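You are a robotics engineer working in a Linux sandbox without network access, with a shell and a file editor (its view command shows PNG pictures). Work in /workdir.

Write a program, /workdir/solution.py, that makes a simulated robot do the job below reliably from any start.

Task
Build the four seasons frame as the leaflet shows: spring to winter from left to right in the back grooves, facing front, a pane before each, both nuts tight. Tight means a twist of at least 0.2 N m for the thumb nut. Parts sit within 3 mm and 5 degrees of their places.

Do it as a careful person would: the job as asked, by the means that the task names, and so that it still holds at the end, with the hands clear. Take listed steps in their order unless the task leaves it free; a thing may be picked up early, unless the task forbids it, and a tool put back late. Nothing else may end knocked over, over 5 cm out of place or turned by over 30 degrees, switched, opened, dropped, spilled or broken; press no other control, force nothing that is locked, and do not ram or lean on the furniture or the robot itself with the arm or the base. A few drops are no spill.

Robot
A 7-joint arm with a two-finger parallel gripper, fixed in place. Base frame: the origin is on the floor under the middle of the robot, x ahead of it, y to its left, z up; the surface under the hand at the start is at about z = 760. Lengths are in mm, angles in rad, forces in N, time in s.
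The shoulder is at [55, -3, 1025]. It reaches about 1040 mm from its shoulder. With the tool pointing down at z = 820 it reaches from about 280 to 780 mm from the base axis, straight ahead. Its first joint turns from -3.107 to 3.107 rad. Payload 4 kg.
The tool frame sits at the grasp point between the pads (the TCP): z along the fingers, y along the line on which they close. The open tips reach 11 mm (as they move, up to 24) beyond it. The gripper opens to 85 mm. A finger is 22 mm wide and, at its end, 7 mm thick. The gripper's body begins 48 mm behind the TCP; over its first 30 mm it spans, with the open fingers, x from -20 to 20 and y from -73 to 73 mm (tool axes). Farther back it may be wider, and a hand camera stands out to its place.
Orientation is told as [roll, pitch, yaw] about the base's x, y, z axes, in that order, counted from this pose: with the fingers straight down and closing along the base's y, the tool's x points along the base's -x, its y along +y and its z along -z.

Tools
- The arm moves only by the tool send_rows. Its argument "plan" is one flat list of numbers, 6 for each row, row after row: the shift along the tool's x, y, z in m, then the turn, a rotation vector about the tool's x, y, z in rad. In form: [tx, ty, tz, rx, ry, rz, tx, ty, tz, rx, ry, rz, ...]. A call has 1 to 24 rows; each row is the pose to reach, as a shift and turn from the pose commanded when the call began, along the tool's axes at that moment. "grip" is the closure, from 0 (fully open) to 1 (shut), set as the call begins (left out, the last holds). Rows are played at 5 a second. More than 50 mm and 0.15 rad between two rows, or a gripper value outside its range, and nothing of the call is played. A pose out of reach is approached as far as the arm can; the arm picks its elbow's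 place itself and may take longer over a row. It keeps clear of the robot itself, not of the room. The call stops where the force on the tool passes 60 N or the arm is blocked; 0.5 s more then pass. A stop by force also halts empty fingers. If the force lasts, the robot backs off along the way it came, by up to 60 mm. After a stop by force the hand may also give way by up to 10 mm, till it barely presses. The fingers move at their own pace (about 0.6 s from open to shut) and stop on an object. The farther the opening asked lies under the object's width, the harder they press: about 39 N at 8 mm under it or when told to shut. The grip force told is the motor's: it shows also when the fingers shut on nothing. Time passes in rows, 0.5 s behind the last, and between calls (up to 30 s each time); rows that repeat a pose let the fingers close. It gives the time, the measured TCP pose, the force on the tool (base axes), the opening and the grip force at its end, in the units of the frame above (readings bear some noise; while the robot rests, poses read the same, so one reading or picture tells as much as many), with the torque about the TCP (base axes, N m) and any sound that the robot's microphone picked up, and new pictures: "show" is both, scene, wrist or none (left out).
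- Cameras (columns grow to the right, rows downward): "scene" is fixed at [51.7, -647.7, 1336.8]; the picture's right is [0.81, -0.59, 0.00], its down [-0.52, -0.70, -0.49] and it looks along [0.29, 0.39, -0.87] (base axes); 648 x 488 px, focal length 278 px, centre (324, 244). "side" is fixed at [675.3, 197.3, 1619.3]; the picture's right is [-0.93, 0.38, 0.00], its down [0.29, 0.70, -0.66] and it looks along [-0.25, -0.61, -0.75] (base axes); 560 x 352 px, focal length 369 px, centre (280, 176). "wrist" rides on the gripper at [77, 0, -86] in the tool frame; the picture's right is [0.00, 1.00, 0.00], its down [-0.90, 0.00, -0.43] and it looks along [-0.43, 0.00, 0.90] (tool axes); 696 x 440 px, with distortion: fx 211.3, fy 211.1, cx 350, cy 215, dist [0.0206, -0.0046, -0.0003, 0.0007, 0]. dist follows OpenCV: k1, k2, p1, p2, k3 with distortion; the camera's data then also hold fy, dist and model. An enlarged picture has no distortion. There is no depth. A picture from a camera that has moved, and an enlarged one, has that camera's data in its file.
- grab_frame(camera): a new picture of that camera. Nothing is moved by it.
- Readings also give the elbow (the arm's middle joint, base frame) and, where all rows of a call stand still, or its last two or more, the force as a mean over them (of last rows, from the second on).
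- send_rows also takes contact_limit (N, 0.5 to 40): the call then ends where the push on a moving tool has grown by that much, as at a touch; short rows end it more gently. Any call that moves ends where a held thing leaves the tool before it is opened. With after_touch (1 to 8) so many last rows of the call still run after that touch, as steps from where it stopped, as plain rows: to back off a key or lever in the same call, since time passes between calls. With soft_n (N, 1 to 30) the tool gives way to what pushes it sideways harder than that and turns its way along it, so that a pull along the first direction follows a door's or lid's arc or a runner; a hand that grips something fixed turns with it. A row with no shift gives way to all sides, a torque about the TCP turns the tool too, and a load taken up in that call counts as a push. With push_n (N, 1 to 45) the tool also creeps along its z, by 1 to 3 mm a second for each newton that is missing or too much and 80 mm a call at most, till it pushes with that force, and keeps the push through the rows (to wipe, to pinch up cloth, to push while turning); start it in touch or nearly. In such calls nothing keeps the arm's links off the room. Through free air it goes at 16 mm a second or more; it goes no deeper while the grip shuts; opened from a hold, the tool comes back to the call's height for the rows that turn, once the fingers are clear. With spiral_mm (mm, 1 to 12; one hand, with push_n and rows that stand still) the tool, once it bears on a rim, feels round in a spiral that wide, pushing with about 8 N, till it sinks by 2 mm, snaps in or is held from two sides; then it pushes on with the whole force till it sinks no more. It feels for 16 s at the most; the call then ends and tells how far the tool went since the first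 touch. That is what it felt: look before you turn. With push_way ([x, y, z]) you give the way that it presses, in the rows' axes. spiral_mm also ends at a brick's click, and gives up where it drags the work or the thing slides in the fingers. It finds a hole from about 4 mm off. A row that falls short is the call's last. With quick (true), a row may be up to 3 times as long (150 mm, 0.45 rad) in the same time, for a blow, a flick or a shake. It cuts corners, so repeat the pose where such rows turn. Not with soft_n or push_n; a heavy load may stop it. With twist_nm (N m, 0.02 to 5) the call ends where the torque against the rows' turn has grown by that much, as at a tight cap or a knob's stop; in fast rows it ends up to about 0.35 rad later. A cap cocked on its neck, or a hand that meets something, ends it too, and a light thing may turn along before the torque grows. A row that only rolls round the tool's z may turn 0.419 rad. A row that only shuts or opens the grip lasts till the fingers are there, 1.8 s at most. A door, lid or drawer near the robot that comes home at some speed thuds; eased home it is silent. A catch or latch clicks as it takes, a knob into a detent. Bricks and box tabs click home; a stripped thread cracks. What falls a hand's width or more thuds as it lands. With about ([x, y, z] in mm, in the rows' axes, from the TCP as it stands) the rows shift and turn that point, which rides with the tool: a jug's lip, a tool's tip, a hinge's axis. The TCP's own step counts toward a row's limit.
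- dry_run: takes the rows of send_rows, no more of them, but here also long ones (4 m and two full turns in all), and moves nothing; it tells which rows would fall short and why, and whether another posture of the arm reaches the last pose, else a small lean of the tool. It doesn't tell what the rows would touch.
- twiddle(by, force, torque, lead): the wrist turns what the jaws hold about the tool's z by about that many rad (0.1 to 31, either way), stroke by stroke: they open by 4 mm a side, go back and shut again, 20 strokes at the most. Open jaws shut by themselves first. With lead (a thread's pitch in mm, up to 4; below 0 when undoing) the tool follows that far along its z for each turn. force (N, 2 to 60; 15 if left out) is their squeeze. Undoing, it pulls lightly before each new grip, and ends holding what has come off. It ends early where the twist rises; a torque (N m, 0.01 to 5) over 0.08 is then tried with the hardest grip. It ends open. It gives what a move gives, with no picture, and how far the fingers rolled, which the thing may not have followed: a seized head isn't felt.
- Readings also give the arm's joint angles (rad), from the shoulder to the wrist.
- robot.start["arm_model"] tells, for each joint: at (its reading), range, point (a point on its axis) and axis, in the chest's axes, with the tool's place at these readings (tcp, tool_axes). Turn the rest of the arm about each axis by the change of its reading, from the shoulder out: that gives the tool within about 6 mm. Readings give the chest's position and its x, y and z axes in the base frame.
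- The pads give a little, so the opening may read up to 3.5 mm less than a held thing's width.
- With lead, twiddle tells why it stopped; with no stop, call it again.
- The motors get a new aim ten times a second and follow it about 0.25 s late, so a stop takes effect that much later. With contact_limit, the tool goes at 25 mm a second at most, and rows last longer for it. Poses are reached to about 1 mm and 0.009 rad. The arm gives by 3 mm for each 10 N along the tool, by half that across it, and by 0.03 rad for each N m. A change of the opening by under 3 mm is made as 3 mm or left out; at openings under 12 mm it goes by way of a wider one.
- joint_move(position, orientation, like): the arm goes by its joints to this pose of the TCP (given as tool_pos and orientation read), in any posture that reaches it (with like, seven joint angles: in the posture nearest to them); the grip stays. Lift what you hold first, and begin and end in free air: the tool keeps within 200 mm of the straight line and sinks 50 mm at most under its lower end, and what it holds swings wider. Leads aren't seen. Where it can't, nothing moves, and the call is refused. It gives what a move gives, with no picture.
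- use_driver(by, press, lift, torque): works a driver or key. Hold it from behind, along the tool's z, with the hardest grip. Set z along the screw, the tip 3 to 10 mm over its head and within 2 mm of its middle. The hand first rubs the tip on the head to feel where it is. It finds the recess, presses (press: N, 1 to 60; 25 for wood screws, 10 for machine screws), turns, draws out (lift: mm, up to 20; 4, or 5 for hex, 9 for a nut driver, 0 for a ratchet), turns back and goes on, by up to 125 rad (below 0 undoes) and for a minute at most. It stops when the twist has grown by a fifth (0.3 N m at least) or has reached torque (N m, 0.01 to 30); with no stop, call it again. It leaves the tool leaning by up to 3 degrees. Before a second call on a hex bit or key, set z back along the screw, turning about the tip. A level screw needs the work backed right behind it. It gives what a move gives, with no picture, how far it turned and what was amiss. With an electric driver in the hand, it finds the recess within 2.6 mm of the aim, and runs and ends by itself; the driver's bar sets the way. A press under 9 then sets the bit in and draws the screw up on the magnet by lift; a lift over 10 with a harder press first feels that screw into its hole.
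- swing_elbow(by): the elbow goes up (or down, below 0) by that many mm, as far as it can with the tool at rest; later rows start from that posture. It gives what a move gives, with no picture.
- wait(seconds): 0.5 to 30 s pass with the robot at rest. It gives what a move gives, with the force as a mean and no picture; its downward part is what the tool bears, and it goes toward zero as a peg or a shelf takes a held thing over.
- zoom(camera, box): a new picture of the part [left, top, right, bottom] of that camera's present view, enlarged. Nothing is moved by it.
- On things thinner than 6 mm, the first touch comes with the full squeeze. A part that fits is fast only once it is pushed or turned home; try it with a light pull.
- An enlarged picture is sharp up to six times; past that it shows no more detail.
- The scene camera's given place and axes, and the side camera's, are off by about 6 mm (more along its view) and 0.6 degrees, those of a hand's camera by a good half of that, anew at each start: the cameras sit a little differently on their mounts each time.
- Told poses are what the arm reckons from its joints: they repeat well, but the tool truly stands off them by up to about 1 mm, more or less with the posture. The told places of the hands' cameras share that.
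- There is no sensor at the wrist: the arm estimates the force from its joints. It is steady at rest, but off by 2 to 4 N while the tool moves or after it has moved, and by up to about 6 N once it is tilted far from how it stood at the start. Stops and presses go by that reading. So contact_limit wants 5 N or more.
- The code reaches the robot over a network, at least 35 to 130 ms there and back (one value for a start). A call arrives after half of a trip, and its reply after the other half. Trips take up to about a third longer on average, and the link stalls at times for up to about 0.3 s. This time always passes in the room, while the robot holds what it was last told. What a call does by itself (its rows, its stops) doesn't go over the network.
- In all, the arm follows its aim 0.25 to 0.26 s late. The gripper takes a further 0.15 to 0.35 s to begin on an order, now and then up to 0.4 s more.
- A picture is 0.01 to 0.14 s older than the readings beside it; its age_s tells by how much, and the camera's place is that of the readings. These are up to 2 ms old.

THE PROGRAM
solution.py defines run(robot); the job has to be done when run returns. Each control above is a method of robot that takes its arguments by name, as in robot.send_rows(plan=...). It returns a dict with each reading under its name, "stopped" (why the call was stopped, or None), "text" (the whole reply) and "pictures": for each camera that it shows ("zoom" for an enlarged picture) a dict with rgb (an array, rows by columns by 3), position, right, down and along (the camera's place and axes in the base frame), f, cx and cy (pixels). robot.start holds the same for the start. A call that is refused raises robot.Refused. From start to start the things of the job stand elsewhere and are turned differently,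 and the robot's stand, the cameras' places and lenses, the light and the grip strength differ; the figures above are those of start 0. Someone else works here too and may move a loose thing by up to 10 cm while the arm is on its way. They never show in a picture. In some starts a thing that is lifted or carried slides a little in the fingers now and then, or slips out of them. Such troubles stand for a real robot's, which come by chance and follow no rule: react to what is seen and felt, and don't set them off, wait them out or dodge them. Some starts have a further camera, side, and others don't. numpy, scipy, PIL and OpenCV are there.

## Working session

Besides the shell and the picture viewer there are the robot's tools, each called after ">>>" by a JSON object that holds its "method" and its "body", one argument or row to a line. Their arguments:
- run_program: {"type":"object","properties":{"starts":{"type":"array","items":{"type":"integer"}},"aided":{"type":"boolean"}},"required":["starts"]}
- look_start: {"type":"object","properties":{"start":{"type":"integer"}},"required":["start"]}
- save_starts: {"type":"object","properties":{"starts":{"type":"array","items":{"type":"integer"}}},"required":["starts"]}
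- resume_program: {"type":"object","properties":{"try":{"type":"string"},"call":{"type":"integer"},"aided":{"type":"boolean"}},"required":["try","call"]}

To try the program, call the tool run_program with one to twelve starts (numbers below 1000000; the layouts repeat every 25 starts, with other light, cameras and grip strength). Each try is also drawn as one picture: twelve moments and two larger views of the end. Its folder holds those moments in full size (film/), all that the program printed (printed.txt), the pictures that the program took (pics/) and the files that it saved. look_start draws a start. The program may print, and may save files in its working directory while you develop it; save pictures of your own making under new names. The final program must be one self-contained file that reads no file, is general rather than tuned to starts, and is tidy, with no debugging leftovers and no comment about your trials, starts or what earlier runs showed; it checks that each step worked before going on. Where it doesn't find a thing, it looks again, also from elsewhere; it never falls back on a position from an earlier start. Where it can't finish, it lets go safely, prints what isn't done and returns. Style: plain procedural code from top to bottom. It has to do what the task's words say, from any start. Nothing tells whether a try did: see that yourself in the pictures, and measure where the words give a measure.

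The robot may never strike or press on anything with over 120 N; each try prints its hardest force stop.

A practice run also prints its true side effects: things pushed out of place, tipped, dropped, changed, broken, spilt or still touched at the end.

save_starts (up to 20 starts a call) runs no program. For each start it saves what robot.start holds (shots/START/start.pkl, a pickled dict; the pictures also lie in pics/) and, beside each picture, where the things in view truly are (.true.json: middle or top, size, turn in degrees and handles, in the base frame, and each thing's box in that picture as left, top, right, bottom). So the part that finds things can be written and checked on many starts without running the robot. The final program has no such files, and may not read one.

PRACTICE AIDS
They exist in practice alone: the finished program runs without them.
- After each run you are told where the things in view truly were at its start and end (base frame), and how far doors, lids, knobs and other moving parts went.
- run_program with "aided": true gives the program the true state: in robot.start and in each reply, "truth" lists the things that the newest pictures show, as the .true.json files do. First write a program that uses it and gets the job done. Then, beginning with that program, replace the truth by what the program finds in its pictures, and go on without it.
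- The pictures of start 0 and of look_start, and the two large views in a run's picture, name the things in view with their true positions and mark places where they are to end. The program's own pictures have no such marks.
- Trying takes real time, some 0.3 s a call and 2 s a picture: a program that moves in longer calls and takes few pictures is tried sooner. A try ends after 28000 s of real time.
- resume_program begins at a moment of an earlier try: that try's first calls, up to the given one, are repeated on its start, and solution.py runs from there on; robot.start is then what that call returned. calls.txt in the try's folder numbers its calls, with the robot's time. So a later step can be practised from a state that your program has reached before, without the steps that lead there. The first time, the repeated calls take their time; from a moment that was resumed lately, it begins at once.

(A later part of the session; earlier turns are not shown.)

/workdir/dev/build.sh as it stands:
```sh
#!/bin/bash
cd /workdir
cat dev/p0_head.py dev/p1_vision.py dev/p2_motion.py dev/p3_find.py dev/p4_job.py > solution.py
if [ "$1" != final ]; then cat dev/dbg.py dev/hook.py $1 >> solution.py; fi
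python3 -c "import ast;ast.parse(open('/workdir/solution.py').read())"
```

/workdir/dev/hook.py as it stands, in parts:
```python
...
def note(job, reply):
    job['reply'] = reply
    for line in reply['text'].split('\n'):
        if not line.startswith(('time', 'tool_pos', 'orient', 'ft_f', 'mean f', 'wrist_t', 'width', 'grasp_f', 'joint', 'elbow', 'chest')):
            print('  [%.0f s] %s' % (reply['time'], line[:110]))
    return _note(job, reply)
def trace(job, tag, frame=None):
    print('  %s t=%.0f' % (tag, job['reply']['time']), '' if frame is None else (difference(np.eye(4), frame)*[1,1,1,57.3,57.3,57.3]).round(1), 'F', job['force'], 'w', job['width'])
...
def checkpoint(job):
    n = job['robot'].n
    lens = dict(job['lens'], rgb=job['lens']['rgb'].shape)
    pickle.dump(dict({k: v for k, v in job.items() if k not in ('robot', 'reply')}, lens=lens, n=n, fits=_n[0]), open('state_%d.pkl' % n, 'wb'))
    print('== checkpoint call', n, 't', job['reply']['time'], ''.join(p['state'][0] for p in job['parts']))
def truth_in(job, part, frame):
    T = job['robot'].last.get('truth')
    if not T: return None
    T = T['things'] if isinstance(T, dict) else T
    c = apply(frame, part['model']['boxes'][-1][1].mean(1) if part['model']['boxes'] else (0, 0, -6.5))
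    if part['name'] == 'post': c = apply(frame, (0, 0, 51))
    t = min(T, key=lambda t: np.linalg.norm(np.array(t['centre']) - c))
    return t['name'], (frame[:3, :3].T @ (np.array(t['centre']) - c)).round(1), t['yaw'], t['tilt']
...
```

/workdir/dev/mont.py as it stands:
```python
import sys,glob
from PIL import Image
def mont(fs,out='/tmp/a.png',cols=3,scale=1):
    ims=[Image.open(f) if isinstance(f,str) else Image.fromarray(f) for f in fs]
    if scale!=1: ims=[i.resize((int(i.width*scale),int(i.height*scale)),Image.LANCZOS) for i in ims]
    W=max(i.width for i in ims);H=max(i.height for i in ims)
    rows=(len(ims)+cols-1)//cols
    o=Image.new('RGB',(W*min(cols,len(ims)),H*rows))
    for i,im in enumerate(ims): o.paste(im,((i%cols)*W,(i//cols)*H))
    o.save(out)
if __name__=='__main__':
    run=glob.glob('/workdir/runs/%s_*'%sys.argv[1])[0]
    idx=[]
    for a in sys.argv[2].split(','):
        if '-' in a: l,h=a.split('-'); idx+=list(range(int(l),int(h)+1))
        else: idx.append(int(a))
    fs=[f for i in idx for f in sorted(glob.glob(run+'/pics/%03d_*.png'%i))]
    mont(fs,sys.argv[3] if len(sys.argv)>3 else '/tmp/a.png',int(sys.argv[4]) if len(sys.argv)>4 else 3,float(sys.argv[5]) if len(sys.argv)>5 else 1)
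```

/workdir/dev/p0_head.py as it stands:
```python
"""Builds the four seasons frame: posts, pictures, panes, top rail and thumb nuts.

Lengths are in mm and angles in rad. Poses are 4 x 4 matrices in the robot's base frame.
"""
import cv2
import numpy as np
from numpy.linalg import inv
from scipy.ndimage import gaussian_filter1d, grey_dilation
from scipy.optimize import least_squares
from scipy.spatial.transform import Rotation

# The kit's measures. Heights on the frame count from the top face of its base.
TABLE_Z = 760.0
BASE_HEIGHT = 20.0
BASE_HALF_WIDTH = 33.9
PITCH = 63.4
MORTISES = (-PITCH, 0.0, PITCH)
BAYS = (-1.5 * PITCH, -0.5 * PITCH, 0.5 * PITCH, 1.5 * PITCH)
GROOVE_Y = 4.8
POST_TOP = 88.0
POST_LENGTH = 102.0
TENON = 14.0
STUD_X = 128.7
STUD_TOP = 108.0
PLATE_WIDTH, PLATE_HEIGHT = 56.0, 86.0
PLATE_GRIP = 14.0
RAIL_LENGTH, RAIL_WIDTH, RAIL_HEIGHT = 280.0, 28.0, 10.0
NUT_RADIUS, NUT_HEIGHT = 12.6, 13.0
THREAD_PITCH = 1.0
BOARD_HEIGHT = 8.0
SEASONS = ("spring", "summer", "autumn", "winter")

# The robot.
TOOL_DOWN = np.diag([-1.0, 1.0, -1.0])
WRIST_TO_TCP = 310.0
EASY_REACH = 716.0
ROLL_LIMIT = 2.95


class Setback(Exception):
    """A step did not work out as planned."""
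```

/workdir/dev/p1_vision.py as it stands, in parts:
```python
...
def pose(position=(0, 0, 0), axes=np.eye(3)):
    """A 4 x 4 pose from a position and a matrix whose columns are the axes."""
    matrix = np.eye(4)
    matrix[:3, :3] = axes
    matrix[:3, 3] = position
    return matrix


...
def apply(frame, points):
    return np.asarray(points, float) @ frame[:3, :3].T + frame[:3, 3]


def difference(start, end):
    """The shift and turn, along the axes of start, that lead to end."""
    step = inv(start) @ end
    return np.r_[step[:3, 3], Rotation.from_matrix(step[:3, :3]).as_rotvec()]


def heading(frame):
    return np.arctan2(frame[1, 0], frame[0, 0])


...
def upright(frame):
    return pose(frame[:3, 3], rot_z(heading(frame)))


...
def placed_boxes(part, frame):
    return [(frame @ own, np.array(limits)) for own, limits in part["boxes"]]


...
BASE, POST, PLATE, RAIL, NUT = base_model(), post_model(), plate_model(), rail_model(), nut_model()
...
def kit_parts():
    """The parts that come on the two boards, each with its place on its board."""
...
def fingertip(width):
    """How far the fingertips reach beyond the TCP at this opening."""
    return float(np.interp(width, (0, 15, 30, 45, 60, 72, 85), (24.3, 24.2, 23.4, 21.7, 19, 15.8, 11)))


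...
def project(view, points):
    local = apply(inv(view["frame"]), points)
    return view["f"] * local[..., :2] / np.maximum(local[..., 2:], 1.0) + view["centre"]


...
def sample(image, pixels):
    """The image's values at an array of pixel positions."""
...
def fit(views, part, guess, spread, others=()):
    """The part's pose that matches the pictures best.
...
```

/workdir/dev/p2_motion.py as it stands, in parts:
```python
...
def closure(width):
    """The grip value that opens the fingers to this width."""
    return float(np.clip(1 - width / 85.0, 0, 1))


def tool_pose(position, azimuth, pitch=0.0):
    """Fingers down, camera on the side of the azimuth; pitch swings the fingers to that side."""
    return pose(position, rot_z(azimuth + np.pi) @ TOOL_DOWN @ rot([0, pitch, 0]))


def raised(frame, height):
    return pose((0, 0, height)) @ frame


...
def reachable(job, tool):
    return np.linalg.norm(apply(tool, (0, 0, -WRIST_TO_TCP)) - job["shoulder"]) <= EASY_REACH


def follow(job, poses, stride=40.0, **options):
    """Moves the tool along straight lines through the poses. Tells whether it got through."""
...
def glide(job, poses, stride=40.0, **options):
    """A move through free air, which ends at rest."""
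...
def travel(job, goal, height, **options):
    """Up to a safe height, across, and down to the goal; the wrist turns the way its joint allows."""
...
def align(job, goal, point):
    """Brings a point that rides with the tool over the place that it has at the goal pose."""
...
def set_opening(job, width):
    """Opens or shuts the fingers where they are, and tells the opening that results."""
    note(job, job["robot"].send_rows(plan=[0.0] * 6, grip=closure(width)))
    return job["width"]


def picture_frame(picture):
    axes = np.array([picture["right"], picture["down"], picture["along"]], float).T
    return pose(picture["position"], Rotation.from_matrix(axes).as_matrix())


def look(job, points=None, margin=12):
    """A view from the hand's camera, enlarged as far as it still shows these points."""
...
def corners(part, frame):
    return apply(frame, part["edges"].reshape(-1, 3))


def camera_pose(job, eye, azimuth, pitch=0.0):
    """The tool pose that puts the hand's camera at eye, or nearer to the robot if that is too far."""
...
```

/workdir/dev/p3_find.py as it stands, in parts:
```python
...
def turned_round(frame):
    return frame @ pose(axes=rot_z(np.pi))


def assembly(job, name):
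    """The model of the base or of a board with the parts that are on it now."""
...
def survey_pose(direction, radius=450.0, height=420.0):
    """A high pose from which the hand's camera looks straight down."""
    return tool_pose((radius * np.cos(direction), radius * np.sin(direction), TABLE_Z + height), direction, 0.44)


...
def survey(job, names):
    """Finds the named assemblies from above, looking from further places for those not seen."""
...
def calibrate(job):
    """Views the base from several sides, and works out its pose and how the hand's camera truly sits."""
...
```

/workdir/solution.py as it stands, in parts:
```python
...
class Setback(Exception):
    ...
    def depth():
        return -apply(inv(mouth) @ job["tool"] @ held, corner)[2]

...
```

```bash
cd /workdir && grep -v "calibrate\|find_assembly" runs/010_start2/printed.txt | cut -c1-170 | head -120
```

```text
calib [-1.9795 -1.9747 -1.7072 -0.0005 -0.0079 -0.0011] [ 470.33480929 -292.74126858  779.92732514] -135.05166000164388
== checkpoint call 20 t 31.3 ssssssssssss
  fit014 sight_stored q=0.61 n=112 [ 263.7 -515.3  767.4] yaw -139.5 lean 0.1 d [-6.8  1.3  1.2 -0.1 -0.  -0.1]
  fit015 sight_stored q=0.65 n=64 [ 374.5 -560.2  769.3] yaw -139.5 lean 0.0 d [-0.1  0.2  0.1  0.1  0.1  0. ]
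  fit016 build_post q=0.69 n=54 [ 514.8 -246.3  797.7] yaw -134.9 lean 0.3 d [-0.5 -0.2 -1.8 -0.1 -0.1  0. ]
held change [-0.502 -0.202 -1.81  -0.003 -0.002  0.   ]
  fit017 build_post q=0.77 n=30 [ 470.1 -292.7  779.7] yaw -135.1 lean 0.0 d [ 0.1 -0.2 -0.2  0.  -0.  -0. ]
base change [ 0.15  -0.172 -0.213  0.    -0.    -0.   ]
  aligned t=47 [ 1.5 -6.4  3.   5.1 11.9  0.2] F [-0.9 -0.4  0.2] w 24.1
  dipped t=48 [ 1.6 -6.4 -2.7  5.1 11.9  0.2] F [-1.2  0.   1.2] w 24.1
  slid t=51 [  6.  -10.1  -1.6   5.   11.7   0.2] F [-2.2  0.7  3.2] w 24.1
  upright t=53 [  3.2 -10.1  -1.3  -0.6  -0.2  -0. ] F [-6.6  0.7 11.6] w 24.1
  [55 s] stopped in row 6: the force on the tool changed by as much as was asked; the commanded pose now lies on the ro
  home t=55 [-1.3 -1.  -1.4 -0.4  0.  -0. ] F [-1.8 -0.3  0.1] w 24.1
  fit018 build_post q=0.19 n=82 [ 517.8 -245.2  765.6] yaw -135.3 lean 1.7 d [-3.7 -0.1 -0.4 -0.5 -1.7 -0.2]
seated [-3.745 -0.133 -0.365 -0.009 -0.029 -0.004]
== checkpoint call 38 t 57.9 bsssssssssss
  fit019 sight_stored q=0.62 n=117 [ 263.4 -515.5  767.1] yaw -139.5 lean 0.1 d [ 0.4  0.  -0.2 -0.1 -0.1  0.1]
  fit020 sight_stored q=0.62 n=61 [ 330.1 -508.7  769.1] yaw -139.4 lean 0.0 d [-0.1  0.1  0.1  0.1  0.1  0. ]
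  fit021 build_post q=0.61 n=60 [ 471.8 -293.4  798.9] yaw -135.0 lean 0.1 d [-1.   0.3 -0.5 -0.2 -0.   0. ]
held change [-1.011  0.348 -0.463 -0.003 -0.     0.   ]
  fit022 build_post q=0.78 n=30 [ 470.3 -292.7  779.7] yaw -135.0 lean 0.0 d [ 0.  -0.  -0.2  0.   0.   0. ]
base change [ 0.017 -0.008 -0.212  0.     0.     0.   ]
  aligned t=72 [ 1.6 -6.3  3.3  5.2 11.8 -0.2] F [-1.  -1.5  1. ] w 24.1
  dipped t=74 [ 2.  -6.4 -2.3  5.1 11.8 -0.3] F [-1.2  1.   1.6] w 24.1
  slid t=75 [ 3.6 -8.8 -2.2  5.6 12.4 -0.2] F [ 2.9  0.1 -1.1] w 24.1
  upright t=78 [ 4.9 -8.5 -4.9 -0.1 -0.7  0. ] F [-3.8 -1.8  0.7] w 24.1
  home t=80 [  0.4  -0.2 -15.   -0.3  -0.3   0. ] F [-3.8  0.4 10.8] w 24.1
  fit023 build_post q=0.73 n=76 [ 470.  -292.8  765.5] yaw -135.0 lean 0.1 d [ 0.2 -0.2 -0.4 -0.1  0.   0. ]
seated [ 0.242 -0.219 -0.382 -0.001  0.     0.   ]
== checkpoint call 55 t 82.5 bbssssssssss
  fit024 sight_stored q=0.66 n=77 [ 263.3 -515.7  766.9] yaw -139.5 lean 0.1 d [ 0.2  0.1 -0.2 -0.1 -0.1 -0. ]
  fit025 sight_stored q=0.67 n=61 [ 285.7 -457.1  769. ] yaw -139.5 lean 0.1 d [-0.1  0.   0.1 -0.   0.1 -0. ]
  fit026 build_post q=0.66 n=60 [ 424.5 -338.4  797.4] yaw -135.1 lean 1.5 d [ 0.5  0.2 -2.2  0.1 -1.4 -0.1]
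held change [ 0.547  0.151 -2.174  0.002 -0.025 -0.001]
  fit027 build_post q=0.77 n=45 [ 470.1 -293.1  779.7] yaw -135.0 lean 0.0 d [ 0.4  0.1 -0.3 -0.   0.   0. ]
base change [ 0.372  0.088 -0.275 -0.     0.     0.001]
  aligned t=96 [ 1.2 -6.7  2.5  5.4 12.   0.1] F [-0.9 -1.3  0.9] w 24.1
  dipped t=97 [ 1.2 -6.6 -2.9  5.2 12.   0.1] F [-0.5  0.4  0.3] w 24.1
  slid t=99 [  6.1 -10.   -2.2   5.4  12.    0. ] F [-2.2 -0.6  1.7] w 24.1
  upright t=101 [ 3.1 -7.8 -4.3 -0.3 -0.1 -0. ] F [-0.7  0.   1.1] w 24.1
  home t=103 [ -0.    0.5 -16.2   0.    0.2  -0. ] F [-0.7  1.5  6.1] w 24.1
  fit028 build_post q=0.77 n=81 [ 425.7 -337.9  765.5] yaw -135.0 lean 0.1 d [ 0.1  0.4 -0.4 -0.  -0.1  0. ]
seated [ 0.111  0.428 -0.441 -0.001 -0.002  0.   ]
== checkpoint call 72 t 106.1 bbbsssssssss
  fit029 read_seasons q=0.59 n=317 [661.2 -75.6 767.3] yaw -132.3 lean 0.0 d [-5.8  1.6  3.6 -0.   0.  -0. ]
== checkpoint call 75 t 109.7 bbbsssssssss
  fit030 sight_stored q=0.55 n=210 [661.4 -75.5 767.8] yaw -132.3 lean 0.1 d [-0.2  0.1  0.5 -0.1 -0.   0. ]
  fit031 sight_stored q=0.72 n=32 [ 652.9 -132.6  767.6] yaw -132.4 lean 0.1 d [-0.   0.  -0.2  0.   0.  -0.1]
  before grip t=116 [  -0.1   -0.3   96.5 -180.    -0.2    0. ] F [-2.2 -0.2  0. ] w 19.9
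  gripped t=117 [  -0.2   -0.3   96.6 -180.    -0.2    0. ] F [-2.11 -0.29  0.16] w 2.8
  lifted t=118  F [-1.7 -2.   0.3] w 2.8
  fit032 build_plate q=0.49 n=44 [ 540.2 -228.6  895.5] yaw -135.5 lean 0.1 d [-0.5 -0.1 -0.   0.1  0.  -0.3]
held change [-0.503 -0.083 -0.006  0.001  0.    -0.005]
truth ('spring picture', array([-0. , -0. ,  0.5]), -135.0, 0)
  fit033 build_plate q=0.38 n=86 [ 469.9 -292.8  779.9] yaw -135.0 lean 0.0 d [ 0.4 -0.3 -0.1 -0.  -0.   0. ]
base change [ 0.362 -0.31  -0.058 -0.    -0.     0.001]
  aligned t=123 [-27.    0.4   3.5   0.4  -6.5   0.1] F [-1.3 -0.7  0.9] w 2.8
  dipped t=125 [-27.4  -0.1  -2.2   0.   -6.2   0.1] F [-1.8 -0.7  1.7] w 2.8
  slid t=126 [-28.5   0.   -2.7   0.   -6.8  -0. ] F [-3.9 -1.5  2.8] w 2.8
  upright t=128 [-28.8   0.6  -1.9   0.2   0.2   0.1] F [-1.4 -0.7  7.3] w 2.8
  [129 s] stopped in row 3: the force on the tool changed by as much as was asked; the commanded pose now lies on the ro
  home t=129 [-1.   1.1 86.4  0.2  0.4  0.1] F [-2.1 -1.   3.5] w 2.8
  fit034 build_plate q=0.17 n=36 [ 541.5 -229.9  784.4] yaw -134.8 lean 0.5 d [ 0.4  1.   4.5 -0.5  0.   0.2]
seated [ 0.362  1.038  4.515 -0.009  0.     0.004]
== checkpoint call 95 t 132.7 bbbssbssssss
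  fit035 sight_stored q=0.53 n=175 [661.2 -75.5 767.8] yaw -132.2 lean 0.0 d [ 0.2 -0.2  0.   0.  -0.   0.1]
  fit036 sight_stored q=0.68 n=32 [555.  -43.8 767.6] yaw -132.5 lean 0.0 d [-0.1  0.  -0.1 -0.1  0.  -0.2]
  before grip t=139 [  -0.5   -0.3   95.9 -179.9    0.3    0.2] F [-1.9 -0.2  0.6] w 19.9
  gripped t=140 [  -0.4   -0.3   96.1 -179.9    0.1    0.2] F [-1.75 -0.25  0.71] w 2.8
  lifted t=141  F [-2.   0.  -0.5] w 2.8
  fit037 build_plate q=0.52 n=45 [ 496.5 -273.7  895.8] yaw -135.1 lean 0.2 d [-0.3 -0.1 -0.2  0.2  0.  -0.3]
held change [-0.283 -0.067 -0.153  0.003  0.001 -0.006]
truth ('summer picture', array([ 0.4, -0.2,  0.1]), -135.0, 0)
  fit038 build_plate q=0.37 n=92 [ 469.9 -293.   779.7] yaw -135.0 lean 0.0 d [ 0.5 -0.1 -0.2 -0.   0.   0.1]
base change [ 0.471 -0.085 -0.183 -0.     0.     0.001]
  aligned t=149 [-25.6   0.4   4.2   0.7  -6.9  -0.1] F [-2.9 -2.2 11.8] w 2.8
  dipped t=150 [-25.2   1.8   2.2   0.9  -7.1  -0.2] F [-3.4 -3.6 19.9] w 2.8
  slid t=151 [-26.9   1.8   1.    0.8  -7.3  -0.3] F [-5.9 -5.5 18.3] w 2.8
  upright t=153 [-28.5   2.3   0.6   1.   -0.5   0.1] F [-3.1 -0.4 22.2] w 2.8
  [154 s] stopped in row 3: the force on the tool changed by as much as was asked; the commanded pose now lies on the ro
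  home t=154 [-0.5  6.1 90.5  1.7 -0.1  0.1] F [-2.7 -0.9  6.9] w 2.8
  fit039 build_plate q=0.71 n=39 [ 496.9 -274.9  791.1] yaw -136.8 lean 1.2 d [ 0.3  1.3 11.2 -0.7  0.9 -1.8]
seated [ 0.347  1.35  11.22  -0.012  0.017 -0.031]
== checkpoint call 117 t 159.0 bbbbsbssssss
  fit040 sight_stored q=0.52 n=122 [661.3 -75.4 767.1] yaw -132.3 lean 0.2 d [-0.2 -0.1 -0.7 -0.2 -0.  -0.1]
  fit041 sight_stored q=0.69 n=32 [ 701.5 -176.9  766.7] yaw -132.5 lean 0.2 d [-0.1  0.1 -0.1  0.  -0.  -0.1]
  before grip t=168 [   0.5   -0.5   96.5 -180.     0.1    0.1] F [-2.4 -0.9  0.8] w 19.9
  gripped t=169 [   0.6   -0.4   96.6 -180.     0.1    0.1] F [-2.39 -0.97  0.84] w 2.8
  lifted t=170  F [-2.1 -1.1  0. ] w 2.8
  fit042 build_plate q=0.51 n=44 [ 451.6 -317.9  896.4] yaw -135.2 lean 0.3 d [-0.8 -0.2 -0.2  0.   0.2 -0.1]
held change [-0.799 -0.212 -0.196  0.     0.003 -0.003]
truth ('autumn picture', array([0.3, 0.1, 1.4]), -135.0, 0)
  fit043 build_plate q=0.44 n=99 [ 470.  -292.7  779.8] yaw -135.0 lean 0.0 d [ 0.2 -0.3 -0.1 -0.   0.   0. ]
base change [ 0.159 -0.272 -0.117 -0.     0.     0.001]
  aligned t=175 [-27.3  -0.2   3.    0.   -6.2  -0.1] F [-1.6  0.6  0.9] w 2.8
  dipped t=177 [-28.1   0.9  -0.9   0.2  -6.1  -0.1] F [-1.8 -1.   4. ] w 2.8
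  slid t=178 [-29.7   0.9  -1.    0.1  -6.4  -0.2] F [-3.1 -1.7  4.3] w 2.8
  upright t=180 [-29.    0.8  -1.4   0.    0.1   0.2] F [-1.   0.7  9.8] w 2.8
  [181 s] stopped in row 3: the force on the tool changed by as much as was asked; the commanded pose now lies on the ro
  home t=181 [-0.1  1.7 85.   0.   0.1  0.2] F [-1.2  0.6  1. ] w 2.8
  fit044 build_plate q=0.19 n=43 [ 451.5 -318.2  782.8] yaw -135.1 lean 0.2 d [-0.4 -0.1  2.8  0.1 -0.1 -0. ]
seated [-0.356 -0.111  2.826  0.002 -0.002 -0.001]
== checkpoint call 139 t 185.1 bbbbsbbsssss
  fit045 sight_stored q=0.52 n=187 [661.2 -75.3 767.6] yaw -132.3 lean 0.1 d [ 0.  -0.1  0.5  0.1 -0.1  0. ]
  fit046 sight_stored q=0.71 n=32 [603.7 -87.8 767.4] yaw -132.5 lean 0.1 d [-0.  -0.  -0.1 -0.1  0.  -0.2]
  before grip t=194 [  -0.7   -0.3   96.2 -179.9   -0.1   -0.1] F [-1.1 -0.7 -0.3] w 19.9
  gripped t=195 [  -0.7   -0.2   96.3 -179.9   -0.1   -0.1] F [-1.06 -0.78 -0.32] w 2.8
  lifted t=196  F [-2.4 -0.7 -0.3] w 2.8
  fit047 build_plate q=0.58 n=42 [ 405.2 -362.4  895.2] yaw -135.4 lean 0.1 d [-0.3 -0.1 -0.5  0.   0.1 -0.2]
held change [-0.328 -0.069 -0.513  0.     0.002 -0.004]
truth ('winter picture', array([0.4, 0.3, 0.3]), -135.0, 0)
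  fit048 build_plate q=0.66 n=85 [ 470.5 -293.   779.5] yaw -135.0 lean 0.0 d [ 0.1  0.3 -0.4 -0.   0.   0. ]
base change [ 0.106  0.274 -0.409 -0.     0.     0.001]
  aligned t=204 [-27.1  -0.3   3.3   0.   -6.4  -0.1] F [-1.2 -0.4  0.3] w 2.8
  dipped t=205 [-27.1   0.1  -3.4   0.   -6.4  -0.1] F [-1.9  0.4  1.6] w 2.8
  slid t=207 [-31.7   0.2  -3.4   0.   -6.4  -0.1] F [-2.5 -1.2  1.2] w 2.8
  upright t=208 [-29.    0.2  -6.1   0.    0.2  -0.1] F [-1.9 -0.4  0.2] w 2.8
  home t=212 [-0.8  0.5  0.2  0.   0.1 -0.2] F [-1.9  0.7  6.5] w 2.8
  fit049 build_plate q=0.79 n=43 [ 407.  -363.4  779.3] yaw -135.2 lean 0.2 d [-0.3  0.5 -0.6  0.1 -0.1 -0.1]
```

View /workdir/runs/010_start2/film.png

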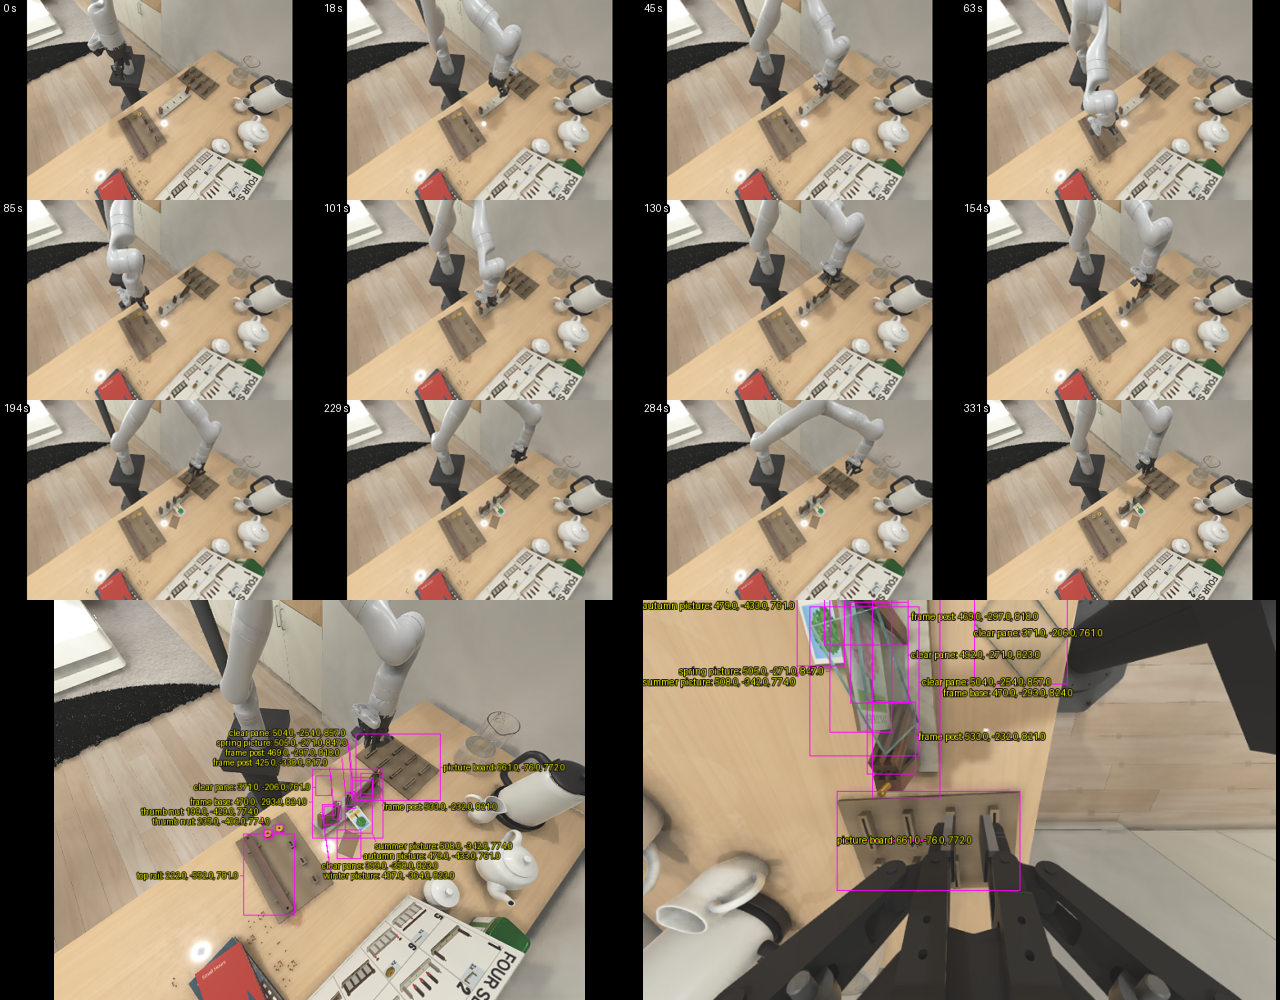

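```bash
cd /workdir && python3 - <<'E'
import sys; sys.path.insert(0,'dev')
from mont import mont
mont([f'runs/010_start2/fit{n:03d}_0.jpg' for n in (16,21,26,32,47,67)],'/tmp/a.png',3,1)
E
```

```text
(no output)
```

View /tmp/a.png

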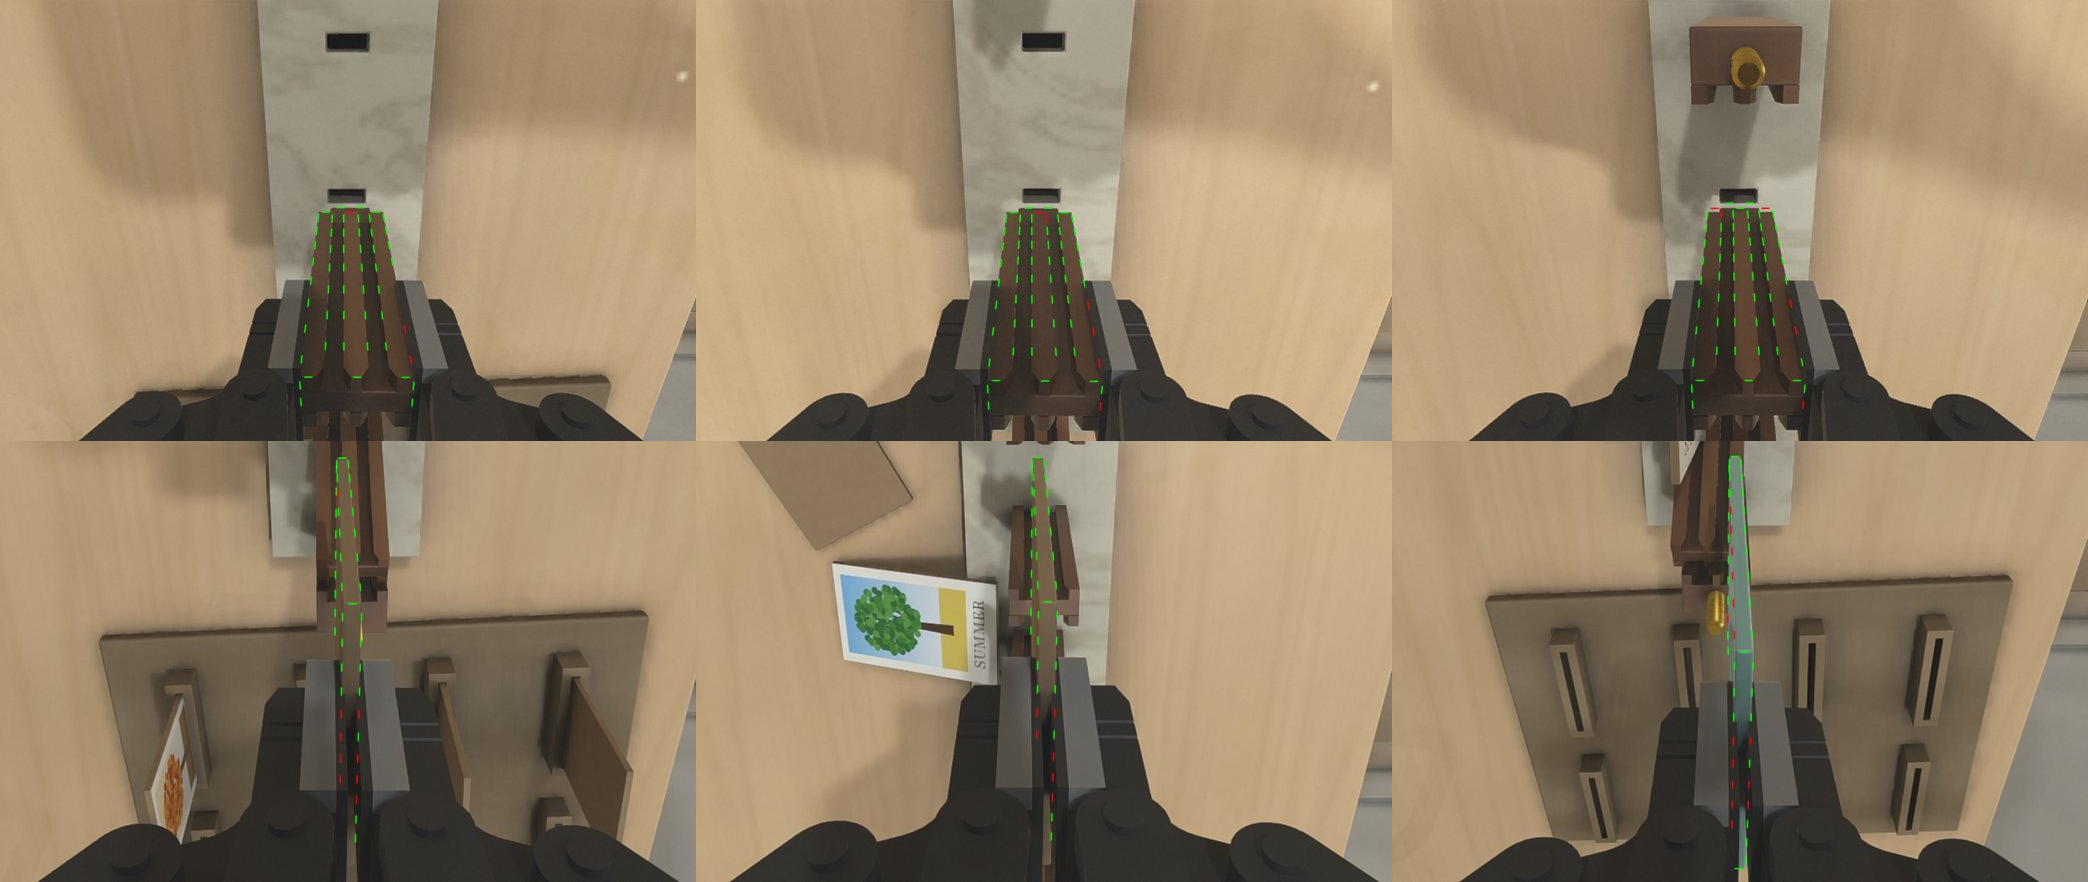

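View /workdir/runs/010_start2/faces.png

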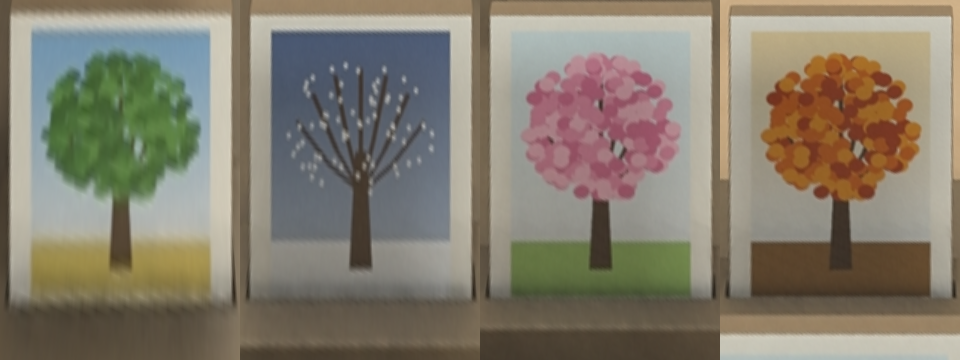

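```bash
cd /workdir
python3 - <<'E'
import cv2,numpy as np
im=cv2.imread('runs/010_start2/faces.png')[...,::-1].astype(float)
for k in range(4):
    f=im[:,240*k:240*(k+1)]
    px=lambda x0,x1,z0,z1: f[int((90-z1)*4):int((90-z0)*4),int((x0+30)*4):int((x1+30)*4)].reshape(-1,3)
    c=np.median(px(-13,13,48,70),0); w=np.median(np.r_[px(-26,-24,45,80),px(24,26,45,80)],0)
    print(c,w,(c/w).round(2), np.log(c/w).round(2))
E
```

```text
[ 80. 113.  61.] [200.  195.  178.5] [0.4  0.58 0.34] [-0.92 -0.55 -1.07]
[ 86.  92. 104.] [184. 180. 164.] [0.47 0.51 0.63] [-0.76 -0.67 -0.46]
[157. 101. 114.] [183. 179. 164.] [0.86 0.56 0.7 ] [-0.15 -0.57 -0.36]
[137.  75.  36.] [182. 178. 164.] [0.75 0.42 0.22] [-0.28 -0.86 -1.52]
```

```bash
cd /workdir && python3 - <<'E'
p='dev/p0_head.py'
s=open(p).read()
s=s.replace('from scipy.optimize import least_squares','from scipy.optimize import least_squares, linear_sum_assignment')
s=s.replace('''SEASONS = ("spring", "summer", "autumn", "winter")
''','''# The colour of each picture's tree, as a share of its white border's.
SEASONS = {"spring": (0.86, 0.56, 0.70), "summer": (0.40, 0.58, 0.34),
           "autumn": (0.75, 0.42, 0.22), "winter": (0.47, 0.51, 0.63)}
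''')
open(p,'w').write(s)
p='dev/p3_find.py'
s=open(p).read()
s+='''

def patch_colour(view, frame, xs, zs):
    """The median colour of a patch on a picture's face."""
    grid = np.stack(np.broadcast_arrays(np.array(xs, float), -1.5, np.array(zs, float)[:, None]), axis=-1)
    return np.median(sample(view["rgb"], project(view, apply(frame, grid))).reshape(-1, 3), axis=0) + 1.0


def read_seasons(job):
    """Looks at the pictures from their front and names each by the colour of its tree."""
    pictures = [p for p in job["parts"] if p["name"] == "picture"]
    shape = assembly(job, "plate board")
    for board in (job["plate board"], turned_round(job["plate board"])):
        travel(job, camera_pose(job, apply(board, (48, -170, 330)), job["azimuth"]), job["table"] + 200)
        board = upright(fit([look(job, corners(shape, board))], shape, board, (6, 6, 3, 0.002, 0.002, 0.012))["frame"])
        frames = [board @ p["place"] for p in pictures]
        view = look(job, np.concatenate([corners(PLATE, f) for f in frames]))
        trees = np.log([patch_colour(view, f, range(-13, 14), range(48, 71))
                        / patch_colour(view, f, (-26, -25, -24, 24, 25, 26), range(45, 81)) for f in frames])
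        gaps = trees[:, None] - np.log(list(SEASONS.values()))
        gaps = np.linalg.norm(gaps - 0.7 * gaps.mean(2, keepdims=True), axis=2)
        rows, columns = linear_sum_assignment(gaps)
        debug('season gaps', gaps.round(2).tolist())
        if gaps[rows, columns].mean() < 0.3:
            job["plate board"] = board
            for picture, column in zip(pictures, columns):
                picture["season"] = list(SEASONS)[column]
            return
    raise Setback("the pictures could not be told apart")
'''
open(p,'w').write(s)
E
cat >> dev/hook.py <<'E'
def debug(*a):
    print('  #', *a)
E
cat > dev/p4_job.py <<'E'


# ---------------------------------------------------------------- taking the parts

def grasp_pose(job, point, azimuth, lift=20):
    """The most upright pose that has the shut fingertips at a point and can also be raised by lift."""
    tools = [tool_pose(point, azimuth, pitch) @ pose((0, 0, -fingertip(0)))
             for pitch in np.radians(sorted(range(-32, 33, 2), key=abs))]
    for tool in tools:
        if reachable(job, raised(tool, lift)):
            return tool
    return min(tools, key=lambda t: np.linalg.norm(apply(t, (0, 0, -WRIST_TO_TCP)) - job["shoulder"]))


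def pulled_in(job, tool):
    """The pose, moved toward the robot as far as is needed to reach it."""
    tool = tool.copy()
    inward = job["shoulder"][:2] - tool[:2, 3]
    while not reachable(job, tool):
        tool[:2, 3] += 2 * inward / np.linalg.norm(inward)
    return tool


def sight_stored(job, part, azimuth):
    """Looks at a part on its board from close by and tells its pose."""
    name = part["board"]
    frame = job[name] @ part["place"]
    eye = apply(frame, (50, -45, 0))
    eye[2] = job["table"] + 270
    travel(job, camera_pose(job, eye, azimuth), job["table"] + 165, grip=closure(50))
    shape = assembly(job, name)
    view = look(job, corners(part["model"], frame), 30)
    board = fit([view], shape, job[name], (4, 4, 2, 0.002, 0.002, 0.012))
    job[name] = upright(board["frame"])
    others = placed_boxes(shape, board["frame"])
    found = fit([view], part["model"], board["frame"] @ part["place"], (0.7, 0.5, 0.4, 0.015, 0.004, 0.01), others)
    return found["frame"]


def take(job, part, frame, point, azimuth, thickness):
    """Grips a part across its y axis with the fingertips at a point of it, and lifts it clear.

    Returns the part's pose in the tool's frame.
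    """
    grasp = grasp_pose(job, apply(frame, point), azimuth)
    grasp = raised(grasp, 6 * abs(grasp[2, 0]))
    above = corners(part["model"], frame)[:, 2].max() + 8 - apply(grasp, (0, 0, fingertip(0)))[2]
    glide(job, [pulled_in(job, raised(grasp, above + 30)), pulled_in(job, raised(grasp, above))],
          grip=closure(thickness + 18))
    if not follow(job, [grasp, grasp], 10, contact_limit=15):
        raise Setback("the fingers met something beside the %s" % part["name"])
    width = set_opening(job, 0)
    held = inv(job["tool"]) @ frame
    trace(job, 'gripped', held)
    if abs(width - thickness) > 2:
        raise Setback("the fingers missed the %s" % part["name"])
    square = np.sign(held[1, 1])
    held = pose((held[0, 3], 0, held[2, 3]),
                rot([0, np.arctan2(held[0, 2], held[2, 2]) + np.pi, 0]) @ np.diag([-square, square, -1]))
    follow(job, [raised(job["aim"], 20)], 8)
    glide(job, [pulled_in(job, raised(job["aim"], job["table"] + CARRY_HEIGHT - frame[2, 3] - 20))])
    return held


# ---------------------------------------------------------------- fitting the parts

def in_hand(job, view):
    """The view with all its poses counted from the tool."""
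    back = inv(job["tool"])
    return dict(view, frame=back @ view["frame"], boxes=[(back @ f, limits) for f, limits in view["boxes"]])


def touch(job, depth):
    """Lowers the tool until what it holds bears on something. Tells whether it did within depth."""
    floor = job["aim"][2, 3] - depth
    while not follow(job, [raised(job["aim"], floor - job["aim"][2, 3])], 1.5, contact_limit=6):
        start = job["tool"][2, 3]
        follow(job, [raised(job["aim"], -2)] * 2)
        if job["tool"][2, 3] > start - 1.1:
            return True
    return False


def measure_held(job, part, held, rest):
    """Finds how a part sits in the fingers: its length by a touch on rest, its lean from two pictures."""
    shape = part["model"]
    hover = raised(rest, 22) @ inv(held)
    travel(job, hover, job["table"] + CARRY_HEIGHT + hover[2, 3] - rest[2, 3] - 22)
    views = [in_hand(job, look(job, corners(shape, job["tool"] @ held), 15))]
    glide(job, [raised(hover, -10)], 10)
    if not touch(job, 24):
        raise Setback("the %s is not in the fingers as it was" % part["name"])
    frame = job["tool"] @ held
    debug('touch', round(rest[2, 3] - frame[2, 3], 2), job['force'])
    held = inv(job["tool"]) @ raised(frame, rest[2, 3] - frame[2, 3])
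    glide(job, [raised(rest, 14) @ inv(held)], 10)
    views.append(in_hand(job, look(job, corners(shape, job["tool"] @ held), 15)))
    found = fit(views, shape, held, (2.5, 0.4, 0.15, 0.006, 0.04, 0.006))
    debug('truth', truth_in(job, part, job['tool'] @ found["frame"]))
    return found["frame"]


def sight_base(job, part, held, x):
    """Measures the base anew from where the hand is now, around a place along it."""
    points = [(x + dx, y, z) for dx in (-40, 75) for y in (-34, 34) for z in (0, 60)]
    view = look(job, apply(job["base"], points), 5)
    found = fit([view], assembly(job, "base"), job["base"], (1, 1, 0.3, 0.001, 0.001, 0.002),
                placed_boxes(part["model"], job["tool"] @ held))
    return found["frame"]


def enter_corner_first(job, held, mouth, corner, play, tilt, press):
    """Dips a leading corner into an opening, slides it against the opening's side and sets the part upright.

    Tells whether the part has entered.
    """
    corner, tilt = np.array(corner, float), np.array(tilt)
    side = np.sign(corner)

    def tool_for(outward, depth, share):
        axes = rot(share * tilt)
        spot = corner + side * outward - (0, 0, depth)
        return mouth @ pose(spot - axes @ corner, axes) @ inv(held)

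    glide(job, [tool_for(play - 1.8, -9, 1)], 20)
    align(job, tool_for(play - 1.8, -3, 1), apply(held, corner))
    trace(job, 'aligned', inv(mouth) @ job["tool"] @ held @ pose(corner))
    follow(job, [tool_for(play - 1.8, press, 1)], 2)
    trace(job, 'dipped', inv(mouth) @ job["tool"] @ held @ pose(corner))
    follow(job, [tool_for(play + 2.2, press, 1)], 1)
    trace(job, 'slid', inv(mouth) @ job["tool"] @ held @ pose(corner))
    follow(job, [tool_for(play + 1.5, press + 0.5, 0.5), tool_for(play + 0.5, press + 1.5, 0.2), tool_for(0, press + 3, 0)], 4)
    trace(job, 'upright', inv(mouth) @ job["tool"] @ held @ pose(corner))
    return height_over(job, held, mouth) < -press - 0.5


def height_over(job, held, frame):
    return (inv(frame) @ job["tool"] @ held)[2, 3]


def check_seated(job, part):
    """Looks at a part that has been let go and tells whether it sits in its place."""
    frame = job["base"] @ part["seat"]
    view = look(job, corners(part["model"], frame))
    found = fit([view], part["model"], frame, (1, 1, 3, 0.01, 0.01, 0.01), placed_boxes(assembly(job, "base"), job["base"]))
    miss = difference(frame, found["frame"])
    debug('seated', miss.round(3), truth_in(job, part, frame))
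    return found["quality"] > 0.35 and np.abs(miss[:3]).max() < 2.5


def build_post(job, part):
    frame = sight_stored(job, part, heading(job["post board"]))
    held = take(job, part, frame, (0, 0, POST_LENGTH - 34), heading(frame), 24)
    x = part["seat"][0, 3]
    for sx, sy in ((1, -1), (-1, 1), (1, 1), (-1, -1)):
        held = measure_held(job, part, held, job["base"] @ pose((x - 25, 0, 0)))
        mouth = sight_base(job, part, held, x) @ pose((x, 0, 0))
        if enter_corner_first(job, held, mouth, (3 * sx, 8 * sy, 0), 0.35, (-0.09 * sy, 0.21 * sx, 0), 2.6):
            follow(job, [raised(job["aim"], -14)], 2, contact_limit=12)
            trace(job, 'home', inv(mouth) @ job["tool"] @ held)
            if height_over(job, held, mouth) < 1.5 - TENON:
                break
        glide(job, [raised(job["aim"], 14 - height_over(job, held, mouth))], 5)
    else:
        raise Setback("a post did not go into its mortise")
    set_opening(job, 44)
    glide(job, [raised(job["tool"], 60)])
    part["state"] = "built"
    check_seated(job, part)


def build_plate(job, part):
    frame = sight_stored(job, part, heading(job["plate board"]))
    held = take(job, part, frame, (0, 0, PLATE_HEIGHT - PLATE_GRIP), heading(frame), 3)
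    x, y = part["seat"][:2, 3]
    inward = -np.sign(x)
    for side in (-inward, inward, -inward, inward):
        held = measure_held(job, part, held, job["base"] @ pose((x + inward * PITCH / 2, 0, POST_TOP)))
        base = sight_base(job, part, held, x)
        mouth = base @ pose((x, y, POST_TOP))
        if enter_corner_first(job, held, mouth, (side * PLATE_WIDTH / 2, 0, 0), 0.7, (0, side * 0.14, 0), 4.0):
            sink = height_over(job, held, base) + 3
            if part["name"] == "pane":
                tips = apply(inv(base) @ job["tool"], [(dx, 0, fingertip(0)) for dx in (-11, 11)])
                sink = tips[:, 2].min() - PLATE_HEIGHT - 1.5
            start = job["tool"][2, 3]
            follow(job, [raised(job["aim"], -sink)], 5, contact_limit=10)
            trace(job, 'home', inv(base @ part["seat"]) @ job["tool"] @ held)
            if start - job["tool"][2, 3] > sink - 5:
                break
        glide(job, [raised(job["aim"], 14 - height_over(job, held, mouth))], 10)
    else:
        raise Setback("a %s did not go into its grooves" % part["name"])
    set_opening(job, 16)
    glide(job, [raised(job["tool"], 50), camera_pose(job, apply(job["base"], (x + 30, -90, 250)), job["azimuth"])])
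    part["state"] = "built"
    check_seated(job, part)


def build_rail(job, part):
    frame = job["post board"] @ part["place"]
    if np.dot(frame[:2, 0], frame[:2, 3]) < 0:
        part["place"] = turned_round(part["place"])
    frame = sight_stored(job, part, heading(job["post board"] @ part["place"]))
    held = take(job, part, frame, (38, 0, -3), heading(frame), RAIL_WIDTH)
    for attempt in range(4):
        hover = raised(job["base"], STUD_TOP + 8) @ inv(held)
        travel(job, hover, hover[2, 3] + 25)
        view = look(job, apply(job["tool"] @ held, [(x, y, 10) for x in (50, 142) for y in (-20, 20)]))
        found = fit([in_hand(job, view)], RAIL, held, (2, 0.4, 1, 0.006, 0.02, 0.008))
        held = found["frame"]
        debug('truth', truth_in(job, part, job['tool'] @ held))
        base = sight_base(job, part, held, 75)
        align(job, raised(base, STUD_TOP + 3) @ inv(held), apply(held, (0, 0, 0)))
        trace(job, 'aligned', inv(base) @ job["tool"] @ held)
        follow(job, [raised(job["aim"], POST_TOP - STUD_TOP - 6)], 1.5, contact_limit=8)
        trace(job, 'home', inv(base) @ job["tool"] @ held)
        if height_over(job, held, base) < POST_TOP + 2.5:
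            break
    else:
        raise Setback("the rail did not go onto the studs")
    set_opening(job, 46)
    glide(job, [raised(job["tool"], 50), camera_pose(job, apply(job["base"], (30, -90, 330)), job["azimuth"])])
    part["state"] = "built"
    check_seated(job, part)


def build(job):
    posts, pictures, panes = ([p for p in job["parts"] if p["name"] == name] for name in ("post", "picture", "pane"))
    for part, x in zip(posts, MORTISES):
        if part["state"] == "stored":
            part["seat"] = pose((x, 0, -TENON))
            build_post(job, part)
            checkpoint(job)
    if "season" not in pictures[0]:
        read_seasons(job)
        checkpoint(job)
    for season, x in zip(SEASONS, BAYS):
        part = next(p for p in pictures if p["season"] == season)
        if part["state"] == "stored":
            part["seat"] = pose((x, GROOVE_Y, 0))
            build_plate(job, part)
            checkpoint(job)
    for part, x in zip(panes, BAYS[::-1]):
        if part["state"] == "stored":
            part["seat"] = pose((x, -GROOVE_Y, 0))
            build_plate(job, part)
            checkpoint(job)
    part = job["parts"][11]
    if part["state"] == "stored":
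        part["seat"] = pose((0, 0, POST_TOP))
        build_rail(job, part)
        checkpoint(job)


def begin(robot):
    start = robot.start
    job = {"robot": robot, "parts": kit_parts(), "table": TABLE_Z, "correction": np.eye(4),
           "lens": start["pictures"]["wrist"]}
    note(job, start)
    job["aim"] = job["tool"]
    job["mount"] = inv(job["tool"]) @ picture_frame(job["lens"])
    job["shoulder"] = np.add(start["arm_model"]["point"][1], start["chest position"])
    first = survey_pose(-0.75)
    angles = Rotation.from_matrix(first[:3, :3] @ TOOL_DOWN).as_euler("xyz")
    note(job, robot.joint_move(position=first[:3, 3].tolist(), orientation=angles.tolist(),
                               like=[-0.75, -0.1, 0, 1.6, 0, 1.2, 0]))
    job["aim"] = first
    return job


def run(robot):
    job = begin(robot)
    survey(job, ("base", "post board", "plate board"))
    if np.dot(job["base"][:2, 1], job["base"][:2, 3]) < 0:
        job["base"] = turned_round(job["base"])
    job["azimuth"] = heading(job["base"])
    calibrate(job)
    debug('calib', difference(np.eye(4), job["correction"]).round(4), job["base"][:3, 3], np.degrees(heading(job["base"])))
    checkpoint(job)
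    build(job)
E
sed -i 's/^BOARD_HEIGHT = 8.0/BOARD_HEIGHT = 8.0\nCARRY_HEIGHT = 148.0/' dev/p0_head.py
python3 - <<'E'
import numpy as np
from scipy.spatial.transform import Rotation as R
rot=lambda v:R.from_rotvec(v).as_matrix()
for sq in (1,-1):
    H=rot([0,.3,0])@np.diag([-sq,sq,-1])
    print(np.allclose(H,rot([0,np.arctan2(H[0,2],H[2,2])+np.pi,0])@np.diag([-sq,sq,-1])),np.linalg.det(H))
E
bash dev/build.sh
```

```text
True 0.9999999999999997
True 0.9999999999999997
```

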